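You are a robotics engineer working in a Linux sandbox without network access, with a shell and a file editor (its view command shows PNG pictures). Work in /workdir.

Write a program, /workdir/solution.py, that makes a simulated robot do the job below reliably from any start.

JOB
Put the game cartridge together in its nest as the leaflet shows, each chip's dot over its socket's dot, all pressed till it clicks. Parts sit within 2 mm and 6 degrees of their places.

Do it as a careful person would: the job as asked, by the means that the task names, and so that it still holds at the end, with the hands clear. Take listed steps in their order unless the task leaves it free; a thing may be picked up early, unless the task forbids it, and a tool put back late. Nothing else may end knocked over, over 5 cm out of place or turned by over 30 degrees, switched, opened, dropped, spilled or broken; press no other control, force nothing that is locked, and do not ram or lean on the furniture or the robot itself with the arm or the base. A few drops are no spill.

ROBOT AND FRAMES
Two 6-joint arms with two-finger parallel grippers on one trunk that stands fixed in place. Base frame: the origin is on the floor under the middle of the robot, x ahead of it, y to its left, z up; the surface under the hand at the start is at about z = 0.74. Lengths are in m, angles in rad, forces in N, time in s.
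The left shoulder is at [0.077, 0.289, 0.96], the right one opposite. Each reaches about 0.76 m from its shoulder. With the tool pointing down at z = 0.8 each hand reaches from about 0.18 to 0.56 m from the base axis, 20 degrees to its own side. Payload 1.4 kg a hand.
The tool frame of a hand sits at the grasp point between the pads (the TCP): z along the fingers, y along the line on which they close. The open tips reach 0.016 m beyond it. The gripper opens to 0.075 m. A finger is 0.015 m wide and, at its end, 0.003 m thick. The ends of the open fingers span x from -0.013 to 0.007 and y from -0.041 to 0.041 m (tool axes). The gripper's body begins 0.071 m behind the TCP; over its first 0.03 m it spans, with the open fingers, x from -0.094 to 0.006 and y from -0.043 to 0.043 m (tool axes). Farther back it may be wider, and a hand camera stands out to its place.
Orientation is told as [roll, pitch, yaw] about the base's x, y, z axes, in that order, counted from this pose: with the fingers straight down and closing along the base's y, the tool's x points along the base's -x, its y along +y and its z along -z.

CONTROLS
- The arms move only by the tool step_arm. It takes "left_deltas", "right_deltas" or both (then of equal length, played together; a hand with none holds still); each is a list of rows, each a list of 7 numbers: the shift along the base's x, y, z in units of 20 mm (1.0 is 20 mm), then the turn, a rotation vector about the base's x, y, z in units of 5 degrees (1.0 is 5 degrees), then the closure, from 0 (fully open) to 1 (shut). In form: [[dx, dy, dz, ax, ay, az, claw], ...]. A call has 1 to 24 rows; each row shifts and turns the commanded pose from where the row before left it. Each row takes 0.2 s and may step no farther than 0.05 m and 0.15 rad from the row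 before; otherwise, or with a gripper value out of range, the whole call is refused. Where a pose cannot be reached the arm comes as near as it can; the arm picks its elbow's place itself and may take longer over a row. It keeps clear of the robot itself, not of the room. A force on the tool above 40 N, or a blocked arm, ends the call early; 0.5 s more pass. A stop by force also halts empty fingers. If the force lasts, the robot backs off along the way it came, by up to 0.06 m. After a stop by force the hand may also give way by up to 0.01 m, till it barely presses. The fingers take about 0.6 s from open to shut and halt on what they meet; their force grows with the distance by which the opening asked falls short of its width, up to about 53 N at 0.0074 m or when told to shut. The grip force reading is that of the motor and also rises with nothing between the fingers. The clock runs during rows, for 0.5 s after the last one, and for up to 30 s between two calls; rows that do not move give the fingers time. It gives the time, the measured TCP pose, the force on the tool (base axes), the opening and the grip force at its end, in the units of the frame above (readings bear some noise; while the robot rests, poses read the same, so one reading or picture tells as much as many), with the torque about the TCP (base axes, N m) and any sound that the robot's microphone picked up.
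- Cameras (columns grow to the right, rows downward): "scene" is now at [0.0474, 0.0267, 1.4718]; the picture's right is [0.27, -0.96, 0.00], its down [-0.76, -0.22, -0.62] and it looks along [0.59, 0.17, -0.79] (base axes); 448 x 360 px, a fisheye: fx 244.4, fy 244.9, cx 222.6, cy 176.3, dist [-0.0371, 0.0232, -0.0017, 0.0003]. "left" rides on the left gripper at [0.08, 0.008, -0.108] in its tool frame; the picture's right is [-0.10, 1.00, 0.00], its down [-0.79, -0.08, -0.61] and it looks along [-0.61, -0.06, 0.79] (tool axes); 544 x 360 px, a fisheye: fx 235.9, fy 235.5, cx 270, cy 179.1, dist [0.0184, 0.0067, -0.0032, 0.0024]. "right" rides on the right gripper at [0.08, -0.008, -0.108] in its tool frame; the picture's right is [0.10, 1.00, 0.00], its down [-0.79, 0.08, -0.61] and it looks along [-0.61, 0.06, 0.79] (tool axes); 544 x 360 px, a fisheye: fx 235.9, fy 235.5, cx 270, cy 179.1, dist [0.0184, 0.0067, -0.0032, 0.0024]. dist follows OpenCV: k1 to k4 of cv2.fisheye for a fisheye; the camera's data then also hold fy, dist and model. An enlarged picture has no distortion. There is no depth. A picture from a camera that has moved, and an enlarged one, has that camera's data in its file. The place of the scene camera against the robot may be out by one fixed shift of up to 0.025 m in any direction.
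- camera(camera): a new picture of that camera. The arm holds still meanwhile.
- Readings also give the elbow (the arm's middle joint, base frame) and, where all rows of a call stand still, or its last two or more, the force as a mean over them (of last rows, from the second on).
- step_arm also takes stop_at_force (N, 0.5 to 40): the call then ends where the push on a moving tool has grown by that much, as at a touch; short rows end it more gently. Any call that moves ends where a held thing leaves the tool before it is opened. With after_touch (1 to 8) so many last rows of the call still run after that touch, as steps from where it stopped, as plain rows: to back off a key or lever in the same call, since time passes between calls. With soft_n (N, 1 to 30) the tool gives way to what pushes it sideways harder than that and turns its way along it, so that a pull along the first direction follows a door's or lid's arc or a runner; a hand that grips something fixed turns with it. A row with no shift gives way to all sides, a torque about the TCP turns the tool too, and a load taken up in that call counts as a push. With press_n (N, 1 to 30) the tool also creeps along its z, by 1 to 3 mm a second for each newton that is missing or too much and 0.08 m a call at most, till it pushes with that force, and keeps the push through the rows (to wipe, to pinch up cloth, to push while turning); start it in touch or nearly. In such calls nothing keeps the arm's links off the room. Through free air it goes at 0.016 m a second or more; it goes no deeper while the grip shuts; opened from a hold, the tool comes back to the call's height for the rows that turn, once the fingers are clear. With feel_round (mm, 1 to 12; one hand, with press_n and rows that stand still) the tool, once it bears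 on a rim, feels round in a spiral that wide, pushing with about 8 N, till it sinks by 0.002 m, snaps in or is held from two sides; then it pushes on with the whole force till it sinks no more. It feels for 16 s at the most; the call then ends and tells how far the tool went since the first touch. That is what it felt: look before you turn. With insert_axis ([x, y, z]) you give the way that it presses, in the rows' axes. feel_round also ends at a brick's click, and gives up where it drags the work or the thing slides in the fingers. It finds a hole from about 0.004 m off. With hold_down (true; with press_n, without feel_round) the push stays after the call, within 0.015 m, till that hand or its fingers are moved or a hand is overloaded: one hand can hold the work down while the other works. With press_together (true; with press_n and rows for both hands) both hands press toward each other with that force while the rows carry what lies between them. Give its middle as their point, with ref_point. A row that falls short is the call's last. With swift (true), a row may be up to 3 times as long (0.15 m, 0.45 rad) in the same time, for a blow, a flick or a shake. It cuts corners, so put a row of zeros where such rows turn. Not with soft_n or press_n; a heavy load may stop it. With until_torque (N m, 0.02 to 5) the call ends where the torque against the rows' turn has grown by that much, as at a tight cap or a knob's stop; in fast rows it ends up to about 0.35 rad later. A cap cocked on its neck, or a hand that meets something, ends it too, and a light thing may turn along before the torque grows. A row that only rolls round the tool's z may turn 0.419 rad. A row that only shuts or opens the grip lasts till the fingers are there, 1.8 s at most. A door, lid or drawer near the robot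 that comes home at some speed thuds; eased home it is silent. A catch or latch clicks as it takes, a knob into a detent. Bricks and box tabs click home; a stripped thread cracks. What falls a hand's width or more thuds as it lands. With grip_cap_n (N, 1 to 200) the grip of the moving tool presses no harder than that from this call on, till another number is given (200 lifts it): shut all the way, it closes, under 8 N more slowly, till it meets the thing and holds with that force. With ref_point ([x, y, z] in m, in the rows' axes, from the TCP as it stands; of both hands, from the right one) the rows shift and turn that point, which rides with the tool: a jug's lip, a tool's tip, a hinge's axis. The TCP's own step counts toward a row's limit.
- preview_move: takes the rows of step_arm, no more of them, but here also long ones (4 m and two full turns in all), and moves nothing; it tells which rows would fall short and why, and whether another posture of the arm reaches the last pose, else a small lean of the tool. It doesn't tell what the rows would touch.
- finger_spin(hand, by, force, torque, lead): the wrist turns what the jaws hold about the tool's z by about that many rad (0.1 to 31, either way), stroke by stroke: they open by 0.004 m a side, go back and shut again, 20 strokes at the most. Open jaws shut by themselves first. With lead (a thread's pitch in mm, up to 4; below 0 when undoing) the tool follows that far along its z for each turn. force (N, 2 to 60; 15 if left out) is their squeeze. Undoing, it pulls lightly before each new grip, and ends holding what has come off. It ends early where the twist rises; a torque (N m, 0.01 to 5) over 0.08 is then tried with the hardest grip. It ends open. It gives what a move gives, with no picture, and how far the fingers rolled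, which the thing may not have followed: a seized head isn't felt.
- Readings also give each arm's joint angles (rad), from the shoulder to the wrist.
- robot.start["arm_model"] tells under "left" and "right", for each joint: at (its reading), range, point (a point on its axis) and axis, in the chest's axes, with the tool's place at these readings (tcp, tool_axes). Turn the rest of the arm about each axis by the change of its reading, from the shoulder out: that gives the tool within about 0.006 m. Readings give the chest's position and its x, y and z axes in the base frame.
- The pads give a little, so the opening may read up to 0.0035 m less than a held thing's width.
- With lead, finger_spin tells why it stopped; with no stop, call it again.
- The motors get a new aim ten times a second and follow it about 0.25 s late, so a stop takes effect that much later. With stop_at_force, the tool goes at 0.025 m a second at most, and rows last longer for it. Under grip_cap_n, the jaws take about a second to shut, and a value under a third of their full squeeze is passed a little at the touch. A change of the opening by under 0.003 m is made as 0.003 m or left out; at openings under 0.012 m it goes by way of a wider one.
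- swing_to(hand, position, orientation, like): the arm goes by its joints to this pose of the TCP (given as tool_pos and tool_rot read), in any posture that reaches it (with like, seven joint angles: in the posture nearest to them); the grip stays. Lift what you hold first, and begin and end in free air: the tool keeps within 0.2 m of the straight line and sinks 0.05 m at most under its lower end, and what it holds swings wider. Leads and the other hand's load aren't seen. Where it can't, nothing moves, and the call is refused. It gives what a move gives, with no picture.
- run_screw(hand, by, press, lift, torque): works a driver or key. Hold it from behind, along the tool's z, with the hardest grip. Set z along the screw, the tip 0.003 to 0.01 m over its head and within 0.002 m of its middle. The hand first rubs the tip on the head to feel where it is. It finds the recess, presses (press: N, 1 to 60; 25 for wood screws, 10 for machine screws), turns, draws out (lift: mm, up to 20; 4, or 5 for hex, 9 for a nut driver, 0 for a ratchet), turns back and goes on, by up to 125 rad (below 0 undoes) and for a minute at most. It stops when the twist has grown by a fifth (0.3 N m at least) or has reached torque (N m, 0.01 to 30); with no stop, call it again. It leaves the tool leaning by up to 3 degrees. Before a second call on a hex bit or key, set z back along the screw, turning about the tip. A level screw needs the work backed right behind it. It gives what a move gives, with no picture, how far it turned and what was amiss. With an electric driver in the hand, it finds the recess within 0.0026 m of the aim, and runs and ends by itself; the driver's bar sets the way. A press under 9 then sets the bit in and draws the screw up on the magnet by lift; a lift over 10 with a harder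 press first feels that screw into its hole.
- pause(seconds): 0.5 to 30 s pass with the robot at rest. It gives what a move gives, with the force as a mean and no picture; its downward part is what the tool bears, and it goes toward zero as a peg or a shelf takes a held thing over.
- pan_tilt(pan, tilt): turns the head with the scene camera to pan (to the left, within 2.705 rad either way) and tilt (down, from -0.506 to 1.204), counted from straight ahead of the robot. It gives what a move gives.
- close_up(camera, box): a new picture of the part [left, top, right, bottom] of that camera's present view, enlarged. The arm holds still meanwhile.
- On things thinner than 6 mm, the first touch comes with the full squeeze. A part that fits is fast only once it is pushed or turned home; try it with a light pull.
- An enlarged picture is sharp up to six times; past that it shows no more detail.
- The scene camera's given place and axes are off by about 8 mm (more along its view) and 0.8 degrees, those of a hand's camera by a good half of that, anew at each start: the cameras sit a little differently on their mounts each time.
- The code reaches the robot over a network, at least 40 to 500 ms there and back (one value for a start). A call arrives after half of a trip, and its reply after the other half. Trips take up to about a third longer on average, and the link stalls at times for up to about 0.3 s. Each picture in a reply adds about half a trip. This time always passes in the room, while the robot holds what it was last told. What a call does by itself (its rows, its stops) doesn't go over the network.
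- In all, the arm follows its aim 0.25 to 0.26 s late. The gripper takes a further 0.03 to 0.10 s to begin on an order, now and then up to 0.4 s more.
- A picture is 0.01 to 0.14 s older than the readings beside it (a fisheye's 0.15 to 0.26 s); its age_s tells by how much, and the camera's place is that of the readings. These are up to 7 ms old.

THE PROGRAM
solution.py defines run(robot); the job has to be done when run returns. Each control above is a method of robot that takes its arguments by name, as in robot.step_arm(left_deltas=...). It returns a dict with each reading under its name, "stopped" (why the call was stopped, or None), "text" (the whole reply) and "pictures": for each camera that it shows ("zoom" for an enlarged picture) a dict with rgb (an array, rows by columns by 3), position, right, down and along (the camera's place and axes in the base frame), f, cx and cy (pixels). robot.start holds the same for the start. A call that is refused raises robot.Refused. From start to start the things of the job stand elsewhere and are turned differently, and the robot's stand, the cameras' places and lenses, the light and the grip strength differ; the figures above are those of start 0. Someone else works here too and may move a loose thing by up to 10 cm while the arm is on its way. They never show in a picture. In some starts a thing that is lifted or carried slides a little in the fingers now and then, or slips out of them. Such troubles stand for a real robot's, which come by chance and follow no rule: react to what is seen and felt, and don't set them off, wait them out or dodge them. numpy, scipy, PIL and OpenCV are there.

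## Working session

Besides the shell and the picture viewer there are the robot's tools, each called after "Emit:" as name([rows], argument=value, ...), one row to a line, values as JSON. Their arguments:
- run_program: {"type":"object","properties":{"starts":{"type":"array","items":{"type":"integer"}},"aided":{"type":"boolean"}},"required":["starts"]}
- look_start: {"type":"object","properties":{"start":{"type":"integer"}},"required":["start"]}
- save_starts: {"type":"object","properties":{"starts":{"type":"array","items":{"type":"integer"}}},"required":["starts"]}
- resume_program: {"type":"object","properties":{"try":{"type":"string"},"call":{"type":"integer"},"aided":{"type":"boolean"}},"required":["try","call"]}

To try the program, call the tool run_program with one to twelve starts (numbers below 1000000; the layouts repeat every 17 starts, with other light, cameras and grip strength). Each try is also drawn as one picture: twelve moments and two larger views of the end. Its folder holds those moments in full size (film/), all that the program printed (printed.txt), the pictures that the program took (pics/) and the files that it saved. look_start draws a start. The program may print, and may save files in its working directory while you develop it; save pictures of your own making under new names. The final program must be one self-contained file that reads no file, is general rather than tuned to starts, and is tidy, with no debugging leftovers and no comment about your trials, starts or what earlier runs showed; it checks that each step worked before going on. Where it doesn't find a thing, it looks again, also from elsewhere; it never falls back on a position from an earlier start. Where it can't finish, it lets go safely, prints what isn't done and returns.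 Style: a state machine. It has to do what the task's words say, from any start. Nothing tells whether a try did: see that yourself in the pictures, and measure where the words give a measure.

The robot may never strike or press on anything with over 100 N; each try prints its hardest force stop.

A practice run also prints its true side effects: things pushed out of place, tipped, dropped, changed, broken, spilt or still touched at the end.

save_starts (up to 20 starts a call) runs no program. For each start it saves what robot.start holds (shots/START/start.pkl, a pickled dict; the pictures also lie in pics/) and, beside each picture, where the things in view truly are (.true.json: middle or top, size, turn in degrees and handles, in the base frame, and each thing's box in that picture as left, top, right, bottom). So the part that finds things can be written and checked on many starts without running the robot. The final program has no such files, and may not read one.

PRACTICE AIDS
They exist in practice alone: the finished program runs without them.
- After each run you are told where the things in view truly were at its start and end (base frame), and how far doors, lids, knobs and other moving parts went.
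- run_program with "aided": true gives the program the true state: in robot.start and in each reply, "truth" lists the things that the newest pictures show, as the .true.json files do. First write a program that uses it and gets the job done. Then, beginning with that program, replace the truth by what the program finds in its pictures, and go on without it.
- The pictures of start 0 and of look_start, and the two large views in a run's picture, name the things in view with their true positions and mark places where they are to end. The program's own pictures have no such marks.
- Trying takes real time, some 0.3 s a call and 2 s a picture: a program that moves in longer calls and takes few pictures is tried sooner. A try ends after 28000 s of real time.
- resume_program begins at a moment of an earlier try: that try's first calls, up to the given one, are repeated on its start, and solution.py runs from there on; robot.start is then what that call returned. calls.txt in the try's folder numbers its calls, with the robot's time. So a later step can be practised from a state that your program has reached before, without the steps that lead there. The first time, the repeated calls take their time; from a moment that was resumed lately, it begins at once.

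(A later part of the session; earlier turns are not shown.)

```bash
cd /workdir; cat src/e_bench.py
```

```text
# ---------------------------------------------------------------- what stands where

NEAR_BOX, WIDE_BOX = [180, 55, 360, 235], [130, 0, 410, 280]
UNSURE = 6.0 ** 2


def steps_within(limit, step):
    count = min(3, round(limit / step))
    return step * np.arange(-count, count + 1)


def thinned(heights, step):
    kept = []
    for height in heights:
        if not kept or height > kept[-1] + step:
            kept.append(height)
    return kept


class Trouble(Exception):
    """A step did not work."""


class Part:
    """A part of the cartridge, and what is known of its place.

    On its way down it meets its seat's rim at the height `rim` above the seat; once inside, it is
    let go at the height `catch`, and then pressed home. It looks the same at so many `turns`.
    The pads reach `depth` (a value and its tolerance) below its top.
    """

    def __init__(self, name, shape, size, holder, seat, rim, catch, depth, turns=1, grip_offsets=(0,)):
        self.name, self.shape, self.size = name, shape, np.array(size)
        self.seat, self.rim, self.catch, self.turns = seat, rim, catch, turns
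        (self.grip_depth, self.grip_play), self.grip_offsets = depth, grip_offsets
        self.likely_at = holder
        self.pose = None
        self.measured = False
        self.hand = self.in_hand = None
        self.clicked = self.seated = False

    @property
    def top(self):
        return carry(self.pose, (0, 0, self.size[2]))

    @property
    def radius(self):
        return np.hypot(*self.size[:2]) / 2

    @property
    def is_round(self):
        return self.turns > 4


def make_parts():
    """The parts in the leaflet's order. Seats are on the board, but for its own and the shell's."""
    return [
        Part("board", board_shape(), (51, 90, 1.6), BOARD_FOAM, level(0, 0, 11.5), 5.0, 3.5, (2.7, 0.55)),
        Part("game chip", chip_shape(13.86, 40.4, 16, 7.89, 17.92, 31.77), (15.8, 40.4, CHIP_HEIGHT),
             PADS[0], level(13.5, 8, 2.6), 3.1, 1.5, (4.3, 0.7)),
        Part("save chip", chip_shape(13.86, 30.3, 12, 7.89, 12.83, 21.63), (15.8, 30.3, CHIP_HEIGHT),
             PADS[1], level(-13.5, 13, 2.6), 3.1, 1.5, (4.3, 0.7)),
        Part("lock chip", chip_shape(6.5, 20.1, 8, 4.11, 7.75), (8.2, 20.1, CHIP_HEIGHT),
             PADS[2], level(-13, -11.5, 2.6, 90), 3.1, 1.5, (4.3, 0.7)),
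        Part("coin cell", cell_shape(), (19.6, 19.6, 3.1), CELL_POST, level(13, -28, 2.8), 3.6, 2.4, (3.4, 0.55),
             turns=12),
        Part("tin shield", shield_shape(), (18.1, 20.05, 5.1), SHIELD_BLOCK, level(-14, -30.5, 1.6), 2.8, 1.4,
             (4.4, 0.7), turns=2, grip_offsets=(0, -2, 2)),
        Part("front shell", front_shape(), (58, 100, 12), None, level(0, 0, 13.8), 3.8, 2.2, (7.5, 1.2),
             grip_offsets=(0, -18, 18)),
    ]


class Bench:
    """The tray and its parts, and the looking that keeps their places up to date."""

    def __init__(self, robot):
        self.robot, self.tray, self.parts = robot, tray_shape(), make_parts()
        self.back_shape, self.back_pose = back_shape(), np.eye(4)
        self.arms = [Arm(robot, side) for side in ("left", "right")]
        self.head = None

    @property
    def snaps(self):
        return sum(arm.snaps for arm in self.arms)

    @property
    def pops(self):
        return sum(arm.pops for arm in self.arms)

    def seat_of(self, part):
        """The part's place in the cartridge; of several like turns, the one nearest to how it lies."""
        board, shell = self.parts[0], self.parts[-1]
        seat = (self.back_pose if part in (board, shell) else board.pose) @ part.seat
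        return max((seat @ level(0, 0, 0, 360 * k / part.turns) for k in range(part.turns)),
                   key=lambda turned: turned[:3, 0] @ part.pose[:3, 0])

    def solids(self, without=None):
        placed = [part for part in self.parts if part.pose is not None and part is not without]
        return [(self.tray, np.eye(4)), (self.back_shape, self.back_pose)] + [(part.shape, part.pose) for part in placed]

    def edges_of(self, view, shape, frame):
        edges = view.unhidden(shape, frame, self.solids())
        return Shape().include(edges, chosen=view.clear(view.project(edges.points)))

    def landmarks(self, view):
        edges = view.unhidden(mat_shape(view.camera[:3, 3]).include(self.tray), np.eye(4), self.solids())
        edges.include(view.unhidden(self.back_shape, self.back_pose, self.solids()))
        for part in self.parts:
            if part.measured:
                edges.include(view.unhidden(part.shape, part.pose, self.solids()))
        return edges

    def enlarge(self, camera, box):
        return self.robot.close_up(camera=camera, box=box)["pictures"]["zoom"]

    # The head's camera

    def head_view(self, point, half_width):
        """An enlarged picture around a point on the tray."""
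        lens = self.robot.start["pictures"]["scene"]
        ray = carry(inverse(self.head), point)
        off_axis = np.hypot(ray[0], ray[1]) + 1e-9
        middle = np.array([lens["cx"], lens["cy"]]) + lens["f"] * np.arctan2(off_axis, ray[2]) * ray[:2] / off_axis
        half = lens["f"] * half_width / np.linalg.norm(ray)
        middle = np.clip(middle, half, np.array(lens["rgb"].shape[1::-1]) - half)
        return View(self.enlarge("scene", np.r_[middle - half, middle + half].round().astype(int).tolist()), self.head)

    def find_tray(self, pan):
        self.robot.pan_tilt(pan=pan, tilt=1.08)
        picture = self.enlarge("scene", [114, 70, 334, 290])
        given = camera_pose(picture)
        ahead = given[:3, 3] + given[:3, 2] * (MAT_HEIGHT - given[2, 3]) / given[2, 2]
        view = View(picture, inverse(pose(ahead)) @ given)
        edges = view.unhidden(back_shape().include(self.tray), np.eye(4), self.solids())
        guesses = view.search(edges, [level(0, 0, 0, yaw) for yaw in range(-44, 45, 2)], 260, 2.5)
        fits = [view.fit(edges, np.zeros(3), spread((400, 400, 20), (1, 1, 40)), guess) for guess in guesses]
        self.head = inverse(max(fits, key=lambda fit: fit.matched).motion) @ view.camera
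        view = self.head_view((-25, -45, 0), 135)
        self.register(view, np.zeros(3), spread(15, 1.5))
        self.head = view.camera
        seen = given @ inverse(self.head)
        for arm in self.arms:
            arm.base = inverse(level(seen[0, 3], seen[1, 3], MAT_HEIGHT, yaw_of(seen)))
        return view.registered

    def search_tray(self, part):
        """Poses at which the head's camera sees something like the part: the likeliest first."""
        if part.radius > 40:
            middles, reach, cell = [(-55, 0, 0)], np.array([190, 290]), 2.2
        else:
            middles, reach, cell = itertools.product((-135, 30), (-210, -70, 70, 210), [0]), np.array([90, 80]), 0.9
        found = []
        for middle in middles:
            view = self.head_view(middle, reach.max() + 20)
            self.mask_others(view, part)
            found += self.seek(view, part, middle, reach, cell)
        return [place for place, fit in sorted(found, key=lambda entry: -entry[1].matched) if fit.quality > 0.4]

    def mask_others(self, view, part):
        """Leaves the small parts out of the search for another part."""
        corners = np.array(list(itertools.product((-0.5, 0.5), (-0.5, 0.5), (0, 1))))
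        for other in self.parts[1:-1]:
            if other is not part:
                view.cover(carry(pose(other.likely_at) if other.pose is None else other.pose, corners * other.size), 1)

    # The hands' cameras

    def register(self, view, centre, doubt):
        """Corrects the view's camera so that the known things lie where it shows them."""
        edges = self.landmarks(view)
        pixels, size = view.project(edges.points), view.rgb.shape[0]
        edges = Shape().include(edges, chosen=(np.abs(pixels - size / 2) < 0.6 * size).all(1))
        inside = Shape().include(edges, chosen=view.clear(view.project(edges.points)))
        fit, rich = view.fit(edges, centre, doubt), len(inside.points) > 80
        for slack, good_enough in (0, 0.7 if np.trace(doubt) < 4 else 2), (4, 0.6 * rich), (12, 0.55 * rich):
            if fit.quality < good_enough:
                wider = doubt + spread(slack, slack / 4)
                reach, rise, yaw = np.sqrt([wider[0, 0] + wider[1, 1], wider[2, 2], wider[5, 5]])
                guesses = [twist(np.array([0, 0, z, 0, 0, a]), centre)
                           for z in steps_within(2 * rise, 5) for a in steps_within(2 * yaw, 0.03)]
                for guess in view.search(inside, guesses, 6 + 3 * reach, 1.0 if reach < 10 else 1.5):
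                    other = view.fit(edges, centre, wider, guess, (14, 10, 7, 5, 4, 3, 2, 2))
                    fit = other if other.matched > fit.matched else fit
        view.registered = fit.quality > 0.45 and (rich or np.trace(doubt) < UNSURE)
        if view.registered:
            view.camera = inverse(fit.motion) @ view.camera
        return fit

    def calibrate(self, arm):
        """Finds where the hand's camera sits, from the fingers in its picture."""
        picture, upright = self.enlarge(arm.side, NEAR_BOX), pose(axes=DOWN)
        view = View(picture, upright @ inverse(arm.chain.forward(arm.angles)[0]) @ camera_pose(picture))
        edges = Shape().include(fingers_shape(arm.opening), upright)
        guesses = view.search(edges, [pose((0, 0, z)) for z in range(-16, 17, 4)], 22, 0.7)
        fit = max((view.fit(edges, np.zeros(3), spread(8, 0.5), guess) for guess in guesses),
                  key=lambda fit: fit.matched)
        note("mount", fit.quality)
        if fit.quality > 0.6:
            arm.camera = upright @ inverse(fit.motion) @ view.camera

    def look(self, arm, box=NEAR_BOX):
        """A picture from the hand, which corrects the hand's place if it shows known things."""
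        doubt = arm.expect()
        if box is NEAR_BOX and np.trace(doubt) > UNSURE:
            self.look(arm, WIDE_BOX)
            doubt = arm.expect()
        tips = arm.tips
        view = View(self.enlarge(arm.side, box), tips @ arm.camera)
        for side, heights in itertools.product((-1, 1), ((-0.3, 27), (27, 85))):
            view.cover(carry(tips, finger_corners(side, arm.opening, heights)))
        view.cover(carry(tips, list(itertools.product((7, -90), (-65, 65), (-80, -100)))))
        self.carry_along(arm)
        fit = self.register(view, tips[:3, 3], doubt)
        if view.registered:
            arm.correct(view.camera @ inverse(arm.camera), fit.information)
            self.carry_along(arm)
        return view

    def carry_along(self, arm):
        for part in self.parts:
            if part.hand is arm:
                part.pose = arm.tips @ part.in_hand

    def refit(self, view, part, doubt):
        """Corrects a part's pose within the doubt. Tells how well it then matches the picture."""
        fit = view.fit(self.edges_of(view, part.shape, part.pose), part.top, doubt)
        if fit.quality > 0.4:
            part.pose = fit.motion @ part.pose
        return fit.quality

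    def follow_cartridge(self, view):
        """The back shell has some play in the nest, and takes the fitted parts with it."""
        fitted = [part for part in self.parts if part.seated]
        edges = self.edges_of(view, self.back_shape, self.back_pose)
        for part in fitted:
            edges.include(self.edges_of(view, part.shape, part.pose))
        middle, play = self.parts[0].seat[:3, 3], spread((0.5, 0.5, 0.01), (0.01, 0.01, 0.4))
        cartridge = view.fit(edges, middle, play)
        nest = view.fit(self.edges_of(view, self.tray, np.eye(4)), middle, play)
        if min(nest.matched, cartridge.matched) > 80:
            shift = inverse(nest.motion) @ cartridge.motion
            view.camera = inverse(nest.motion) @ view.camera
            self.back_pose = shift @ self.back_pose
            for part in fitted:
                part.pose = shift @ part.pose
        note("back", nest.matched, cartridge.matched, gap(self.back_pose, np.eye(4))[[0, 1, 5]] * U[[0, 1, 5]])

    def lies_in_seat(self, view, part):
        """Whether the part lies inside its seat's rim. If so, its pose is corrected."""
        seat, before = self.seat_of(part), part.pose
        play = 0.1 if part.clicked else 0.3
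        fits = []
        for height in 0, part.catch, part.rim:
            part.pose = raised(seat, height)
            edges = self.edges_of(view, part.shape, part.pose)
            fits.append((view.fit(edges, part.top, spread((play, play, 1.5), (1, 1, 1))), part.pose))
        best, start = max(fits, key=lambda entry: entry[0].quality)
        turns = [twist(np.r_[0, 0, 0, 0, 0, yaw * DEG], part.top) for yaw in range(-15, 16, 5)]
        for guess in [] if part.clicked else view.search(edges, turns, 9, 0.6):
            other = view.fit(edges, part.top, spread((5, 5, 1), (3, 3, 8)), guess)
            if other.quality > best.quality + 0.15:
                best, start = other, part.pose
        offset = gap(best.motion @ start, seat)
        note("rest", best.quality, offset * U, part.clicked)
        inside = (best.quality > 0.45 and np.hypot(*offset[:2]) < 1.3 and offset[2] < part.rim
                  and np.hypot(*offset[3:5]) < 7 * DEG and (abs(offset[5]) < 5 * DEG or part.is_round))
        part.pose = best.motion @ start if inside else before
        return inside

    def levels_near(self, point, reach, without):
        """The heights of what a part could lie on near this point."""
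        inside = np.minimum(point[:2] - MAT_LOW, MAT_HIGH - point[:2]).min()
        heights = {height for height, near in ((0, inside > -reach), (TABLE, inside < reach)) if near}
        for shape, place in self.solids(without):
            local = carry(inverse(place), point)[:2]
            near = (np.maximum(shape.boxes[:, 0, :2] - local, local - shape.boxes[:, 1, :2]) < reach).all(1)
            heights |= set(np.round(place[2, 3] + shape.boxes[near, 1, 2], 1))
        return sorted(height for height in heights if height < 30)

    def find_near(self, view, part, point, reach):
        """The part's pose near a point and how well it matches: level, unless a tilt fits far better."""
        point = np.array(point, float)
        found = []
        for height in thinned(self.levels_near(point, reach, part), 2.5):
            found += self.seek(view, part, np.r_[point[:2], height], reach, 0.6 if part.radius < 40 else 1.0)
        found.sort(key=lambda entry: -entry[1].matched)
        if not found:
            return None, 0.0
        place, best = found[0]
        for holder in PADS + (BOARD_FOAM, CELL_POST, SHIELD_BLOCK):
            if np.linalg.norm(place[:3, 3] - holder) < 5 and best.quality > 0.5:
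                return self.lay_on(view, part, place, holder[2])
        heights = self.levels_near(place[:3, 3], part.radius, part)
        place, quality = max((self.lay_on(view, part, place, height) for height in heights), key=lambda entry: entry[1])
        if len(heights) > 1:
            loose = [self.settle(view, part, start, spread((3, 3, 2), (6, 6, 5)), (12, 9, 7, 5, 4, 3, 2, 2))
                     for start, _ in found[:4]]
            tilted, gain = max(loose, key=lambda entry: entry[1])
            note("tilted", quality, gain, tilt_of(tilted), tilted[:3, 3])
            if gain > quality + 0.12:
                return tilted, gain
        return place, quality

    def lay_on(self, view, part, place, height):
        """The pose and match of the part if it lies level at this height, on the same line of sight."""
        top, eye = carry(place, (0, 0, part.size[2])), view.camera[:3, 3]
        top = eye + (top - eye) * (height + part.size[2] - eye[2]) / (top[2] - eye[2])
        return self.settle(view, part, level(*top[:2], height, yaw_of(place)), spread((2, 2, 0.05), (0.05, 0.05, 3)))

    def settle(self, view, part, place, doubt, reaches=(5, 4, 3, 2, 2)):
        edges = view.unhidden(part.shape, place, [(part.shape, place)])
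        fit = view.fit(edges, carry(place, (0, 0, part.size[2])), doubt, reaches=reaches)
        return fit.motion @ place, fit.matched / max(fit.seen, 0.6 * len(edges.points))

    def seek(self, view, part, point, reach, cell):
        """Poses of a level part near a point, turned any way, with their fits: the best first."""
        frame = pose(point)
        edges = Shape().include(part.shape, frame)
        step = min(6, np.degrees(2.5 * cell / (part.size[1] / 2)))
        guesses = [frame @ level(0, 0, 0, yaw) @ inverse(frame) for yaw in np.arange(0, 360 / part.turns, step)]
        found = []
        for guess in view.search(edges, guesses, reach, cell, 4):
            place = guess @ frame
            fit = view.fit(view.unhidden(part.shape, place, [(part.shape, place)]), place[:3, 3],
                           spread((3, 3, 0.3), (0.3, 0.3, 5)), reaches=(5, 4, 3, 2, 2))
            found.append((fit.motion @ place, fit))
        return sorted(found, key=lambda entry: -entry[1].matched)
```

```bash
cd /workdir; cat src/f_plan.py
```

```text
# ---------------------------------------------------------------- choosing grips and ways

PITCHES = range(-20, 46, 5)
TRAVEL_HEIGHT = 42.0
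RELAY_COST = 3.0


def tips_on(point, yaw_deg, pitch_deg, depth, most_ahead=np.inf):
    """The hand that reaches the depth below a point, with the dipped part of its pads round it.

    Leaning pads dip with one corner; that lies at most so far ahead of the point.
    """
    x, height = np.mgrid[-16:PAD_HALF_WIDTH:0.2, -PAD_REACH:12:0.2].reshape(2, -1)
    outline = x > np.minimum(-PAD_HALF_WIDTH, finger_section(0)[0] - 0.842 * height)
    pad = carry(hand_pose((0, 0, 0), 0, pitch_deg), np.c_[x, 0 * x, -height][outline])
    corner = pad[pad[:, 2].argmin()]
    middle = pad[pad[:, 2] < corner[2] + depth, 0].mean()
    if abs(pitch_deg) > 7:
        middle = np.clip(middle, corner[0] - most_ahead, corner[0] + most_ahead)
    return level(*point, yaw_deg) @ hand_pose((-middle, 0, -corner[2] - depth), 0, pitch_deg)


def hand_points(opening):
    """Points on the fingers, the gripper's body, the wrist and the camera."""
    points = []
    for side, height in itertools.product((-1, 1), (-PAD_REACH, 0, 2, 4, 7, 11, 18, 27, 50)):
        back, inner, outer = finger_section(max(height, 0))
        for x in np.linspace(back, FINGER_FRONT, 7 if height < 12 else 3):
            points += [(x, side * (opening / 2 + y), -height) for y in (inner, outer)]
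    points += itertools.product((-94, -44, 6), (-55, 0, 55), (-87, -130))
    points += itertools.product((-85, -5), (-35, 35), (-190, -260))
    points += itertools.product((65, 105), (-30, 30), (-100, -135))
    return np.array(points)


class Grip:
    """A way for one arm to hold a part: the fingertips' pose in the part's frame."""

    def __init__(self, arm, tips, width, cost=0.0):
        self.arm, self.tips, self.width, self.cost = arm, tips, width, cost


def grip_on(part):
    """The grip that the part is held with, if it is."""
    return part.hand and Grip(part.hand, inverse(part.in_hand), part.hand.opening)


class Planner:
    def __init__(self, bench):
        self.bench = bench
        self.failed_poses = []

    def grips(self, part):
        """Leaning pads reach deeper, where there is room, since they hold with a corner."""
        grips = []
        for yaw, pitch, offset in itertools.product((0, 90, 180, 270), PITCHES, part.grip_offsets):
            width = part.size[1 - yaw // 90 % 2]
            if width > FULL_OPENING - 12:
                continue
            middle = carry(level(0, 0, part.size[2], yaw), (offset, 0, 0))
            full = part.grip_depth + min(abs(pitch) / 20, 1.4 if part.is_round else 0.8)
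            cost = (pitch / 25) ** 2 + abs(offset) / 15 + (width < 12) + 0.6 * (part.is_round and abs(pitch) > 7)
            for depth in {full, min(part.grip_depth, 5.0)}:
                tips = tips_on(middle, yaw, pitch, depth, 3 if part.is_round else np.inf)
                grips += [Grip(arm, tips, width, cost + 1.5 * (depth < full)) for arm in self.bench.arms]
        return grips

    def blocked(self, frames, opening, part=None, margin=0.3):
        """Whether the hand, at each of these poses, would meet something other than the part."""
        points = hand_points(opening) @ np.swapaxes(frames[:, :3, :3], 1, 2) + frames[:, None, :3, 3]
        x, y, z = np.moveaxis(points, 2, 0)
        over_mat = ((points[..., :2] > MAT_LOW) & (points[..., :2] < MAT_HIGH)).all(2)
        hit = z < np.where(over_mat, 0, TABLE) - 1.8
        hit |= (x > LEAFLET_FOOT + LEAFLET_LEAN * z - 6 - 3 * margin) & (np.abs(y) < 220) & (z < 270)
        for shape, place in self.bench.solids(without=part):
            local = carry(inverse(place), points)
            for low, high in shape.boxes:
                hit |= ((local > low - margin) & (local < high + (margin, margin, -0.3))).all(2)
        return hit.any(1)

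    def crowding(self, frames, opening, part):
        """What it costs to work close to other things; infinite where the hand does not fit."""
        return np.where(self.blocked(frames, opening, part), np.inf, self.blocked(frames, opening, part, 2.2) * 0.7)

    def room(self, tips, width, part, give=0.0):
        """By how much the fingers can open around a part, if the hand may give way aside by this share of it."""
        def fits(room):
            frames = np.array([tips @ pose((0, side * give * room, 0)) for side in (-1, 0, 1)])
            return not self.blocked(frames, width + room, part, 0.5 if give else 1).all()

        return max([3.5] + [room for room in (5, 7, 10) if fits(room)])

    def strain(self, arm, frames):
        """What it costs the arm to work at each of these poses; infinite out of its reach."""
        cost = np.zeros(len(frames))
        for height in 0, 20:
            angles, reached = arm.solve(raised(frames, height))
            room = np.minimum(angles - arm.chain.low, arm.chain.high - angles) / (0.15, 0.15, 0.45, 0.15, 0.15, 0.15)
            cost += np.where(reached, 1.2 * (np.maximum(0, 1 - room) ** 2).sum(1), np.inf)
        for failed in (frame for other, frame in self.failed_poses if other is arm):
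            near = np.linalg.norm(frames[:, :2, 3] - failed[:2, 3], axis=1) < 25
            cost += 0.6 * near * ((frames[:, :3, :3] * failed[:3, :3]).sum((1, 2)) > 1 + 2 * np.cos(12 * DEG))
        return cost

    def costs(self, part, grips, places):
        """For each grip and each place of the part: the cost, and which of its like turns is meant."""
        turned = np.array([[place @ level(0, 0, 0, 360 * k / part.turns) for k in range(part.turns)] for place in places])
        costs = np.zeros((len(grips), len(places), part.turns))
        for arm, width in {(grip.arm, grip.width) for grip in grips}:
            chosen = [k for k, grip in enumerate(grips) if (grip.arm, grip.width) == (arm, width)]
            frames = np.array([turned @ grips[k].tips for k in chosen]).reshape(-1, 4, 4)
            cost = self.strain(arm, frames)
            open_to = np.flatnonzero(np.isfinite(cost))
            cost[open_to] += self.crowding(frames[open_to], width + 3.5, part)
            costs[chosen] = cost.reshape(len(chosen), len(places), part.turns)
        costs += np.array([grip.cost for grip in grips])[:, None, None] / 2
        return costs.min(2), turned[np.arange(len(places)), costs.argmin(2)]

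    def relay_places(self, part):
        """Level places, turned every way, where the part may be put down to be taken anew."""
        others = [carry(place, box) for shape, place in self.bench.solids(without=part)
                  for low, high in shape.boxes for box in [list(itertools.product(*zip(low, high)))]]
        low, high = np.min(others, 1)[:, :2], np.max(others, 1)[:, :2]
        room = part.radius + 6
        spots = [(x, y, 0) for x, y in itertools.product((-120, -75), range(-175, 176, 35))
                 if np.linalg.norm(np.maximum(0, np.maximum(low - (x, y), (x, y) - high)), axis=1).min() > max(room, 28)]
        spots = sorted(spots, key=lambda spot: np.linalg.norm(spot))[:6]
        if part.size[2] == CHIP_HEIGHT:
            taken = [other.likely_at if other.pose is None else other.pose[:3, 3]
                     for other in self.bench.parts if other is not part]
            spots += [pad for pad in PADS if all(
                point is None or np.linalg.norm(np.subtract(point, pad)[:2]) > 45 for point in taken)]
        return [level(*spot, yaw) for spot in spots for yaw in range(0, 360 // part.turns, 30)]

    def resting_place(self, part, held):
        """A free place that the hand can bring the part to."""
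        costs, poses = self.costs(part, [held], self.relay_places(part))
        if not np.isfinite(costs.min()):
            raise Trouble("there is no free place in reach")
        return poses[0, costs.argmin()]

    def route(self, part, seat, held=None):
        """The first leg of the best way to the seat: a grip, the part's pose in it, and where it goes."""
        grips = self.grips(part) + ([held] if held else [])
        places = [part.pose, seat]
        for widen in False, True:
            if widen:
                places += self.relay_places(part)
            costs, poses = self.costs(part, grips, places)
            if held:
                costs[:, 0] = np.inf
                costs[-1, 0] = 0
            legs = (costs[:, :, None] + costs[:, None]).min(0)
            detour = np.array([np.linalg.norm(place[:3, 3] - part.pose[:3, 3]) / 400 for place in places])
            rest = np.full(len(places), np.inf)
            for _ in range(3):
                rest[1] = 0
                rest = RELAY_COST + detour + (legs + rest).min(1)
            rest[:2] = np.inf, 0
            totals = costs[:, :1] + costs + rest
            if totals.min() < RELAY_COST + 1:
                break
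        if not np.isfinite(totals.min()):
            raise Trouble("no arm can bring it to its seat")
        grip, place = np.unravel_index(totals.argmin(), totals.shape)
        chosen = grips[grip]
        if chosen is not held and part.pose[2, 3] < 1:
            # On the bare mat the pads reach no deeper than the part's foot.
            chosen.tips = raised(chosen.tips, max(0, -0.2 - carry(chosen.tips, hand_points(0))[:, 2].min()))
        return chosen, poses[grip, 0], poses[grip, place], place == 1

    def viewpoint(self, point, height, arms, avoid_yaws=()):
        """One of the arms (the first by choice) and a pose from which its camera sees the point."""
        choices = list(itertools.product(range(-120, 121, 30), range(-15, 46, 10)))
        frames = np.array([hand_pose(np.add(point, (0, 0, height)), *choice) @ pose((-0.25 * height, 0, 0))
                           for choice in choices])
        barred = self.blocked(frames, FULL_OPENING)
        costs = np.array([self.strain(arm, frames) + np.where(barred, np.inf, rank) + [
            (pitch / 20) ** 2 + abs(yaw - yaw_of(arm.tips)) / 200 + 3 * any(abs(yaw - other) < 50 for other in avoid_yaws)
            for yaw, pitch in choices] for rank, arm in enumerate(arms)])
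        if not np.isfinite(costs.min()):
            raise Trouble("no hand gets there to look")
        arm, choice = np.unravel_index(costs.argmin(), costs.shape)
        return arms[arm], frames[choice]

    def pressing_pose(self, part, seat, arms):
        """One of the arms (the first by choice) and a pose with its shut fingers on the seated part."""
        choices = list(itertools.product(range(-180, 180, 15), PITCHES))
        frames = np.array([tips_on(carry(seat, (0, 0, part.size[2])), *choice, 0.3) for choice in choices])
        crowding = self.crowding(frames, 0, part)
        costs = np.array([self.strain(arm, frames) + crowding + 3 * rank + [
            (pitch / 20) ** 2 + abs(yaw - yaw_of(arm.tips)) / 200 for yaw, pitch in choices]
            for rank, arm in enumerate(arms)])
        if not np.isfinite(costs.min()):
            raise Trouble("no hand gets there to press")
        arm, choice = np.unravel_index(costs.argmin(), costs.shape)
        return arms[arm], frames[choice]
```

```bash
cd /workdir; cat src/g_skills.py
```

```text
# ---------------------------------------------------------------- handling the parts

GRIP_FORCE = 30
PRESS_FORCES = 8, 16, 22, 27, 32
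HOVER = 3.5


def level_axes(frame):
    return rotation((0, 0, yaw_of(frame) * DEG))


def tolerance(frame, across, along, height, tilt_deg, yaw_deg):
    """Scales a pose's error so that 1 is just good enough; x and y are the frame's, made level."""
    limits = np.array([across, along, height, tilt_deg * DEG, tilt_deg * DEG, yaw_deg * DEG])
    return np.kron(np.eye(2), level_axes(frame).T) / limits[:, None]


def squeezed(in_hand):
    """A part's pose in the hand once the pads have centred it and turned its sides square to them."""
    side = np.abs(in_hand[1, :2]).argmax()
    normal = in_hand[:3, side] * np.sign(in_hand[1, side])
    return twist(np.r_[0, -in_hand[1, 3], 0, np.cross(normal, (0, 1, 0))], in_hand[:3, 3]) @ in_hand


class Grasp:
    """How the held part lay in the hand when last measured, and how well its picture matched."""

    def __init__(self, in_hand, opening, quality):
        self.in_hand, self.opening, self.quality = in_hand, opening, quality


class Hands:
    """What a hand does with a part. One hand works at a time, and the other waits aside."""

    def __init__(self, bench, planner):
        self.bench, self.planner = bench, planner
        self.active = None
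        self.grasp = self.goal = None

    @property
    def arms(self):
        return sorted(self.bench.arms, key=lambda arm: arm is not self.active)

    # Getting about

    def rise(self, arm, height=TRAVEL_HEIGHT, bend=0.6):
        """Straight up, or, where that would leave the elbow less bent, up and toward the shoulder."""
        short = height - arm.tips[2, 3]
        inward = (carry(arm.footing(), arm.chain.pivots[0]) - arm.tips[:3, 3]) * (1, 1, 0)
        goals = [pose(max(short, 12) * ((0, 0, 1) + share * inward / np.linalg.norm(inward))) @ arm.tips
                 for share in (0, 0.3, 0.6, 1)]
        angles, reached = arm.solve(goals)
        return short < 4 or arm.move(goals[(np.minimum(angles[:, 2], bend) * reached).argmax()], speed=80)

    def park(self, arm):
        """Takes a hand away from the tray. Tells whether it got there."""
        aside = hand_pose((270, 400 if arm.side == "left" else -400, 930), 0, 0)
        for height in 75, 90, 60:
            self.rise(arm, height, 0.9)
            if arm.move(arm.footing() @ aside, speed=200):
                self.active = None if self.active is arm else self.active
                return True
        return False

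    def go(self, arm, goal, speed):
        if not arm.move(goal, speed):
            raise Trouble("the arm did not get there")

    def travel(self, arm, goal, opening=None):
        """To a pose over the tray, above all that stands on it, with the other arm out of the way."""
        if self.active not in (None, arm) and not self.park(self.active):
            raise Trouble("the other arm is in the way")
        self.active, self.goal = arm, goal
        if not (self.rise(arm) and self.rise(arm)):
            raise Trouble("the hand did not rise")
        if opening is not None:
            arm.closure = 1 - min(opening, FULL_OPENING) / FULL_OPENING
        self.go(arm, raised(goal, max(0, TRAVEL_HEIGHT - goal[2, 3])), 150)

    def sight(self, arm, box=NEAR_BOX):
        view = self.bench.look(arm, box)
        if not view.registered:
            raise Trouble("the hand's camera shows nothing known")
        return view

    def steer(self, arm, observe, limits, tries):
        """Looks and corrects till the hand is where observe() wants it, or no step would help.

        Returns the scaled error.
        """
        for attempt in range(tries + 1):
            wanted = gap(observe(), arm.tips)
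            error = np.linalg.norm(limits @ wanted)
            step, left_over = arm.best_step(wanted, limits)
            note("steer", wanted * U, left_over, error)
            if error < 1 + 0.07 * attempt or attempt == tries or (attempt and left_over > 0.85 * error):
                return error
            if not arm.nudge(step):
                raise Trouble("the arm was stopped")

    def line_up(self, arm, observe, limits, good_enough):
        """Comes down to the pose that observe() gives, anew from above if it ends too far off."""
        for approach in range(3):
            if approach:
                self.go(arm, raised(observe(), 10), 40)
            self.go(arm, raised(observe(), 1), 40)
            if self.steer(arm, observe, limits, 7) < good_enough + 0.5 * approach:
                return
        raise Trouble("the hand does not line up")

    def land(self, arm, observe, limits, depth):
        """Lines the hand up on the shoulder's arc through the pose that observe() gives, and sinks past it."""
        slant = arm.slant()
        limits = limits.copy()
        limits[[0, 1, 3, 4, 5], 2] -= limits[[0, 1, 3, 4, 5]] @ slant
        goal = None

        def hover():
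            nonlocal goal
            goal = observe()
            return twist(HOVER * slant, goal[:3, 3]) @ goal

        self.line_up(arm, hover, limits, 1.9)
        arm.sink(arm.tips[2, 3] - goal[2, 3] + depth)

    # Taking a part

    def pick(self, part, grip):
        arm, bench, located = grip.arm, self.bench, part.pose

        def observe(height):
            part.pose = located
            if bench.refit(self.sight(arm, WIDE_BOX), part, spread((0.7, 0.7, 0.05), (0.05, 0.05, 0.7))) < 0.4:
                raise Trouble("it is not where it was")
            return raised(part.pose @ grip.tips, height)

        room = self.planner.room(part.pose @ grip.tips, grip.width, part)
        along, aside, clear = 1.3 if part.is_round else 1.8, max(0.6, 0.15 * room), part.grip_depth + 4.5
        self.travel(arm, raised(part.pose @ grip.tips, 25), grip.width + room)
        self.line_up(arm, lambda: observe(clear), tolerance(part.pose @ grip.tips, 2, aside, 3, 2.5, 3), 2)
        self.go(arm, part.pose @ grip.tips, 20)
        if self.steer(arm, lambda: observe(0), tolerance(arm.tips, along, aside, part.grip_play, 2.5, 3), 10) > 2:
            raise Trouble("the fingers do not get round it")
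        if not self.close_on(part, grip):
            part.hand = None
            arm.set_opening(grip.width + room)
            raise Trouble("the fingers did not take it well")
        self.go(arm, raised(arm.tips, 14), 40)
        self.watch(part)

    def close_on(self, part, grip):
        """Shuts the fingers and measures how the part lies in them. Tells whether the grip is good."""
        arm, before, resting = grip.arm, grip.arm.tips, part.pose
        arm.emptied = part.measured = part.clicked = False
        arm.set_opening(0, grip_cap_n=GRIP_FORCE)
        note("closed", arm.opening, gap(before, resting @ grip.tips) * U, gap(arm.tips, before) * U)
        if abs(arm.opening + 0.8 - grip.width) > 2.5:
            return False

        # The hand may give way as it shuts, with the part or without it, and may turn it or not.
        way = gap(arm.tips, before)[:3]
        part.hand, part.in_hand = arm, squeezed(inverse(arm.tips) @ pose(way / 2) @ resting)
        turn = gap(arm.tips @ part.in_hand, resting)[3:]
        doubt = spread((0.4, 0.1, 0.1), (0.3, 0.4, 0.4), level_axes(arm.tips))
        doubt[:3, :3] += np.outer(way, way) / 4
        doubt[3:, 3:] += np.outer(turn, turn) / 2
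        quality = self.find_in_hand(self.bench.look(arm), part, doubt, 1)
        self.grasp = Grasp(part.in_hand, arm.opening, quality)
        note("grasp", quality, gap(arm.tips, part.pose @ grip.tips) * U, gap(part.pose, resting) * U)
        return quality > 0.5 and abs(gap(arm.tips, part.pose @ grip.tips)[2]) < part.grip_play + 1.1

    def find_in_hand(self, view, part, doubt, usual_quality):
        """Corrects the held part's pose within the doubt, or beyond it if it has slid. Tells how well it matches."""
        tips = part.hand.tips
        edges = self.bench.edges_of(view, part.shape, part.pose)
        fit = view.fit(edges, part.top, doubt)
        if fit.quality < 0.8 * usual_quality:
            turns = [angle * DEG * tips[:3, 1] for angle in range(-32, 33, 8)]
            turns += [angle * DEG * tips[:3, 2] for angle in (-12, -8, -4, 4, 8, 12)]
            guesses = [twist(np.r_[0, 0, z, turn], tips[:3, 3]) for z in (-3, 0) for turn in turns]
            sliding = spread((0.7, 0.1, 4), (0.5, 3, 3), level_axes(tips))
            others = [view.fit(edges, part.top, sliding, guess) for guess in view.search(edges, guesses, 10, 0.6, 4)]
            note("SLID?", fit.quality, [round(o.quality, 2) for o in others], usual_quality)
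            fit = max([fit] + [other for other in others if other.matched > 1.2 * fit.matched], key=lambda f: f.matched)
        if fit.quality > 0.35:
            part.pose = fit.motion @ part.pose
            part.in_hand = inverse(tips) @ part.pose
        return fit.quality

    def holds(self, part):
        return part.hand is not None and not part.hand.emptied and part.hand.opening > self.grasp.opening - 2.5

    def watch(self, part):
        """Looks at the part in the hand, and at what lies beyond it."""
        arm, grasp = part.hand, self.grasp
        if not self.holds(part):
            raise Trouble("it slipped out of the fingers")
        part.in_hand = grasp.in_hand
        view = self.bench.look(arm)
        quality = self.find_in_hand(view, part, spread((0.15, 0.1, 0.15), (0.3, 0.6, 0.3), arm.tips[:3, :3]),
                                    grasp.quality)
        slide = gap(part.in_hand, grasp.in_hand)
        note("watch", quality, slide * U)
        grasp.quality = max(quality, 0.95 * grasp.quality)
        extent = np.linalg.norm(slide[:3]) + np.linalg.norm(slide[3:]) * part.size[0] / 2
        if extent > 1:
            note("SLID", slide * U)
            grasp.in_hand = part.in_hand
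        if extent > 3:
            raise Trouble("it slid in the fingers")
        return view

    # Putting it down

    def let_down(self, part, seat, aside):
        """Lines the part up over its seat and lowers it. Tells whether it got inside the rim."""
        def observe():
            if not self.watch(part).registered:
                raise Trouble("the hand's camera shows nothing known")
            return pose(level_axes(arm.tips) @ (*aside, part.rim - 0.4)) @ seat @ inverse(part.in_hand)

        arm, snaps = part.hand, self.bench.snaps
        self.land(arm, observe, tolerance(seat, 0.45, 0.45, 2.5, 2, 8 if part.is_round else 26 / part.radius), 5)
        observe()
        part.clicked = self.bench.snaps > snaps

        # The picture tells the part's distance only roughly: it may lie elsewhere on its line of sight.
        offset, ray = gap(part.pose, seat)[:3], part.top - (arm.tips @ arm.camera)[:3, 3]
        to_catch, to_rim = ((height - offset[2]) * ray / ray[2]
                            for height in (np.clip(offset[2], 0.3, part.catch), part.rim))
        against_inside = to_catch[2] ** 2 + (np.hypot(*(offset + to_catch)[:2]) / 0.7) ** 2
        against_rim = to_rim[2] ** 2 + (max(0, 1 - np.hypot(*(offset + to_rim)[:2])) / 0.4) ** 2 + 2
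        note("landed", gap(part.pose, seat) * U, against_inside, against_rim)
        if part.clicked or against_inside < min(against_rim, 9):
            return True
        if part.radius < 40 and abs(to_rim[2]) < 4:
            self.grasp.in_hand = inverse(arm.tips) @ pose(0.6 * to_rim) @ part.pose
        return False

    def set_down(self, part, place):
        arm = part.hand
        for height in 14, 5:
            self.bench.look(arm, WIDE_BOX)
            self.go(arm, raised(place, height) @ inverse(part.in_hand), 50)
        self.bench.look(arm, WIDE_BOX)
        arm.move(raised(place, -4) @ inverse(part.in_hand), speed=20, free=False)
        arm.push(3)
        registered = self.bench.look(arm, WIDE_BOX).registered
        note("set", gap(part.pose, place) * U)
        if registered and part.pose[2, 3] > place[2, 3] + 6:
            raise Trouble("something lies where it was to be put down")

    def release(self, part):
        arm = part.hand
        self.bench.carry_along(arm)
        width = self.grasp.opening + 0.8
        arm.push(0)
        arm.set_opening(max(width + self.planner.room(raised(arm.tips, 0.7), width, part, 0.3), 12.5))
        note("let go", arm.opening - width)
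        part.hand, part.likely_at = None, part.pose[:3, 3]
        arm.move(raised(arm.tips, 16), speed=50)

    def press(self, part, seat):
        """Presses on a part with shut fingers, harder and harder till it clicks."""
        arm, goal = self.planner.pressing_pose(part, seat, self.arms)

        def observe():
            self.sight(arm)
            return raised(goal, part.catch)

        self.travel(arm, raised(goal, 15), 0)
        self.land(arm, observe, tolerance(goal, *np.clip(part.size[:1] / 8, 0.9, 2).repeat(2), 2.5, 3, 6), 3)
        snaps, errors = arm.snaps, arm.errors.copy()
        for force in PRESS_FORCES:
            if not arm.push(force) or arm.snaps > snaps:
                break
        note("bore", force, arm.reading[arm.side + "_wrist_force"])
        arm.push(0)
        arm.errors = errors
        arm.move(raised(arm.tips, 16), speed=50)
        part.clicked |= arm.snaps > snaps
```

```bash
cd /workdir; cat src/h_job.py; cat dev.py build.py
```

```text
# ---------------------------------------------------------------- the job

SETBACKS_PER_PART = 12
LANDINGS = (0, 0), (0, 0), (0.7, 0), (-0.7, 0), (0, 0)


class Job:
    """The state machine: each state does one step, checks it and returns the next state."""

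    def __init__(self, robot):
        self.robot = robot
        self.bench = Bench(robot)
        self.planner = Planner(self.bench)
        self.hands = Hands(self.bench, self.planner)
        self.part = None
        self.grip = self.place = self.to_seat = None
        self.setbacks = self.presses = self.rechecks = 0
        self.looked_from, self.candidates = [], []

    def run(self):
        state = self.survey
        while state:
            note("STATE", state.__name__, self.part and self.part.name)
            try:
                state = state()
            except (Trouble, self.robot.Refused, np.linalg.LinAlgError) as trouble:
                state = self.recover(trouble)

    def survey(self):
        """Finds the tray, and the front shell, which may lie anywhere on it."""
        for arm in self.bench.arms:
            self.hands.park(arm)
        if not any(self.bench.find_tray(pan) for pan in (0.0, 0.3, -0.3)):
            raise Trouble("the tray is not in sight")
        shell = self.bench.parts[-1]
        for place in self.bench.search_tray(shell)[:1]:
            shell.pose, shell.likely_at = place, place[:3, 3]
        return self.calibrate

    def calibrate(self):
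        """Each hand measures its camera's mount and looks at the nest."""
        for arm in self.bench.arms[::-1]:
            yaws = []
            while arm.camera is None or not self.bench.look(arm, WIDE_BOX).registered:
                if len(yaws) == 3:
                    raise Trouble(f"the {arm.side} hand's camera can't be matched to the tray")
                frame = self.planner.viewpoint((0, 0, 10), 90, [arm], yaws)[1]
                yaws.append(yaw_of(frame))
                self.hands.travel(arm, frame, FULL_OPENING)
                self.bench.calibrate(arm)
        return self.next_part

    def next_part(self):
        """Takes the next part of the leaflet. If one has popped out again, all are pressed once more."""
        parts = self.bench.parts
        fitted = [part for part in parts if part.clicked]
        if self.bench.snaps - self.bench.pops < len(fitted) and all(part.seated for part in fitted):
            self.rechecks += 1
            for part in parts[-1:] if parts[-1].clicked else fitted:
                part.seated = False
        self.part = next((part for part in parts if not part.seated), None)
        self.setbacks = self.presses = 0
        self.looked_from, self.candidates, self.planner.failed_poses = [], [], []
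        return self.locate if self.part and self.rechecks < 3 else self.withdraw

    def locate(self):
        """Looks closely where the part is likely to be."""
        part, bench = self.part, self.bench
        if part.likely_at is None:
            return self.search
        part.measured = False
        arm, frame = self.planner.viewpoint(part.likely_at, 70, self.hands.arms, self.looked_from)
        self.looked_from.append(yaw_of(frame))
        self.hands.travel(arm, frame, FULL_OPENING)
        self.hands.sight(arm, WIDE_BOX)
        view = bench.look(arm)
        bench.mask_others(view, part)
        for reach in 12, 55:
            place, quality = bench.find_near(view, part, part.likely_at, reach)
            note("seek", reach, quality, place is not None and np.r_[place[:3, 3], yaw_of(place), tilt_of(place)])
            if quality > 0.62:
                part.pose, part.likely_at = place, place[:3, 3]
                self.looked_from, self.candidates = [], []
                near_seat = np.hypot(*gap(place, bench.seat_of(part))[:2]) < 5
                if near_seat and self.presses < 2 and bench.lies_in_seat(view, part):
                    return self.press
                return self.plan
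        if len(self.looked_from) % 2 == 0:
            part.likely_at = None
        raise Trouble("it is not where it was expected")

    def search(self):
        """Looks over the whole tray with the head's camera."""
        self.part.pose = None
        if not self.candidates:
            if self.hands.active:
                self.hands.park(self.hands.active)
            self.candidates = self.bench.search_tray(self.part)[:2]
        if not self.candidates:
            raise Trouble("it is nowhere on the tray")
        self.part.likely_at, self.looked_from = self.candidates.pop(0)[:3, 3], []
        return self.locate

    def plan(self):
        """Chooses the arm and the grip, and whether the part must be put down on its way."""
        part = self.part
        seat = raised(self.bench.seat_of(part), part.catch)
        self.grip, turned, self.place, self.to_seat = self.planner.route(part, seat, grip_on(part))
        if self.to_seat:
            self.place = raised(self.place, -part.catch)
        note("route", self.grip.arm.side, self.grip.width, yaw_of(turned @ self.grip.tips), np.degrees(np.arcsin(-self.grip.tips[2, 0])), self.to_seat, self.place[:3, 3], yaw_of(self.place @ self.grip.tips))
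        if part.hand:
            return self.carry
        part.pose, part.measured = turned, True
        return self.pick

    def pick(self):
        self.hands.pick(self.part, self.grip)
        return self.carry

    def carry(self):
        part = self.part
        self.hands.travel(part.hand, raised(self.place, 25) @ inverse(part.in_hand))
        self.hands.watch(part)
        return self.insert if self.to_seat else self.set_down

    def set_down(self):
        """Puts the part down, so that it can be taken with another grip."""
        self.hands.set_down(self.part, self.place)
        self.hands.release(self.part)
        return self.locate

    def insert(self):
        part, hands = self.part, self.hands
        hands.go(part.hand, raised(self.place, part.rim + 12) @ inverse(part.in_hand), 60)
        for attempt, aside in enumerate(LANDINGS):
            if attempt:
                hands.go(part.hand, raised(part.hand.tips, 12), 40)
            if hands.let_down(part, self.place, aside):
                break
        hands.release(part)
        self.presses = 0
        return self.inspect

    def inspect(self):
        """Measures how the part lies in its seat. All but the board must have clicked."""
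        part, bench = self.part, self.bench
        part.measured = False
        view = self.hands.sight(self.hands.active)
        bench.follow_cartridge(view)
        if not bench.lies_in_seat(view, part):
            raise Trouble("it is not in its seat")
        seat = bench.seat_of(part)
        if part.clicked:
            part.pose = seat
        elif part is bench.parts[0] and part.pose[2, 3] < seat[2, 3] + 1:
            part.pose = level(*part.pose[:2, 3], seat[2, 3], yaw_of(part.pose))
        elif self.presses < 2:
            return self.press
        else:
            raise Trouble("it does not go home")
        part.measured = part.seated = True
        return self.next_part

    def press(self):
        self.presses += 1
        self.hands.press(self.part, self.bench.seat_of(self.part))
        return self.inspect

    def recover(self, trouble):
        """Decides how to go on after a step has failed."""
        note("TROUBLE", trouble)
        part = self.part
        self.setbacks += 1
        self.planner.failed_poses.append((self.hands.active, self.hands.goal))
        if part and part.hand and not self.hands.holds(part):
            part.likely_at = part.hand.tips[:3, 3] * (1, 1, 0)
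            part.hand = part.pose = None
        if self.setbacks <= SETBACKS_PER_PART:
            return self.survey if part is None else self.plan if part.hand else self.locate
        if self.setbacks == SETBACKS_PER_PART + 1:
            print(f"Giving up on {'the ' + part.name if part else 'the job'}: {trouble}.")
            return self.put_away if part and part.hand else self.withdraw
        return self.withdraw if self.setbacks == SETBACKS_PER_PART + 2 else self.report

    def put_away(self):
        """Lays down a part that could not be fitted."""
        part = self.part
        place = self.planner.resting_place(part, grip_on(part))
        self.hands.travel(part.hand, raised(place, 25) @ inverse(part.in_hand))
        self.hands.set_down(part, place)
        return self.withdraw

    def withdraw(self):
        if self.part and self.part.hand:
            self.hands.release(self.part)
        if self.hands.active:
            self.hands.park(self.hands.active)
        return self.report

    def report(self):
        missing = [part.name for part in self.bench.parts if not part.seated]
        print("Not in place: " + ", ".join(missing) + "." if missing else "The cartridge is together.")


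def run(robot):
    Job(robot).run()
import pickle, time
np.set_printoptions(precision=2,suppress=True,linewidth=220)
VIEWS=[];STATE=dict(n=0,t=0,draw=None)
U=np.array([1,1,1,57.3,57.3,57.3]);LOG=[]
def note(*a):
    LOG.append(' '.join([f"[{STATE['n']} {STATE['t']:.0f}s]"]+[str(round(float(x),2) if isinstance(x,(float,np.floating)) else x) for x in a]))
    if STATE['draw']: print(LOG[-1][:300])
    if not STATE['draw']: open('log.txt','a').write(LOG[-1]+'\n')
class Recorder:
    def __init__(s,robot): s._r=robot;s.start=robot.start;s.Refused=robot.Refused;s.log=[]
    def __getattr__(s,m):
        def call(**k):
            r=getattr(s._r,m)(**k);STATE['n']+=1;STATE['t']=r.get('time_s',STATE['t'])
            s.log.append((m,k,{**r,'pictures':{c:{a:b for a,b in p.items() if a!='rgb'} for c,p in r.get('pictures',{}).items()}}))
            if r.get('stopped'): note('STOPPED',r['stopped'])
            if m=='step_arm':
                for l in r['text'].splitlines():
                    if 'out of reach' in l or not l.startswith(('stop','time_s','left','right','chest','head ')): note('TEXT',l[:400])
            return r
        return call
    def save(s):
        if not STATE['draw']: pickle.dump(dict(start=s.start,log=s.log),open('rec.pkl','wb'))
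_reg=Bench.register
def _register(self,view,centre,doubt):
    c0=view.camera.copy();fit=_reg(self,view,centre,doubt)
    m=np.r_[carry(inverse(fit.motion),centre)-centre,-rotation_vector(fit.motion[:3,:3])/DEG]
    note('  reg q',fit.quality,fit.seen,m,'sd',np.sqrt(np.diag(doubt))[:3].round(1));STATE['view']=view
    if STATE['draw']: STATE['draw'](self,view)
    return fit
Bench.register=_register
_refit=Bench.refit
def _refit2(self,view,*a,**k):
    q=_refit(self,view,*a,**k)
    if STATE['draw']: STATE['draw'](self,view)
    return q
Bench.refit=_refit2
_seat=Bench.lies_in_seat
def _seat2(self,view,*a):
    q=_seat(self,view,*a)
    if STATE['draw']: STATE['draw'](self,view)
    return q
Bench.lies_in_seat=_seat2
_near=Bench.find_near
def _near2(self,view,part,*a):
    f=_near(self,view,part,*a)
    if STATE['draw'] and f[0] is not None:
        o=part.pose;part.pose=f[0];STATE['draw'](self,view);part.pose=o
    return f
Bench.find_near=_near2
_watch=Hands.watch
def _watch2(self,*a,**k):
    v=_watch(self,*a,**k)
    if STATE['draw']: STATE['draw'](self.bench,v)
    return v
Hands.watch=_watch2
def run(robot):
    rec=Recorder(robot)
    try: Job(rec).run()
    finally: rec.save()
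import glob,sys,re
src=''.join(open(f).read() for f in sorted(glob.glob('/workdir/src/[a-y]_*.py')))
open('/workdir/core.py','w').write(src.rstrip()+'\n')
if 'final' in sys.argv: src=re.sub(r'(?m)^ *note\(.*\n','',src)
if len(sys.argv)>1:
    open('/workdir/solution.py','w').write(src.rstrip()+'\n'+''.join('\n\n'+open(f).read() for f in sys.argv[1:] if f!='final'))
```

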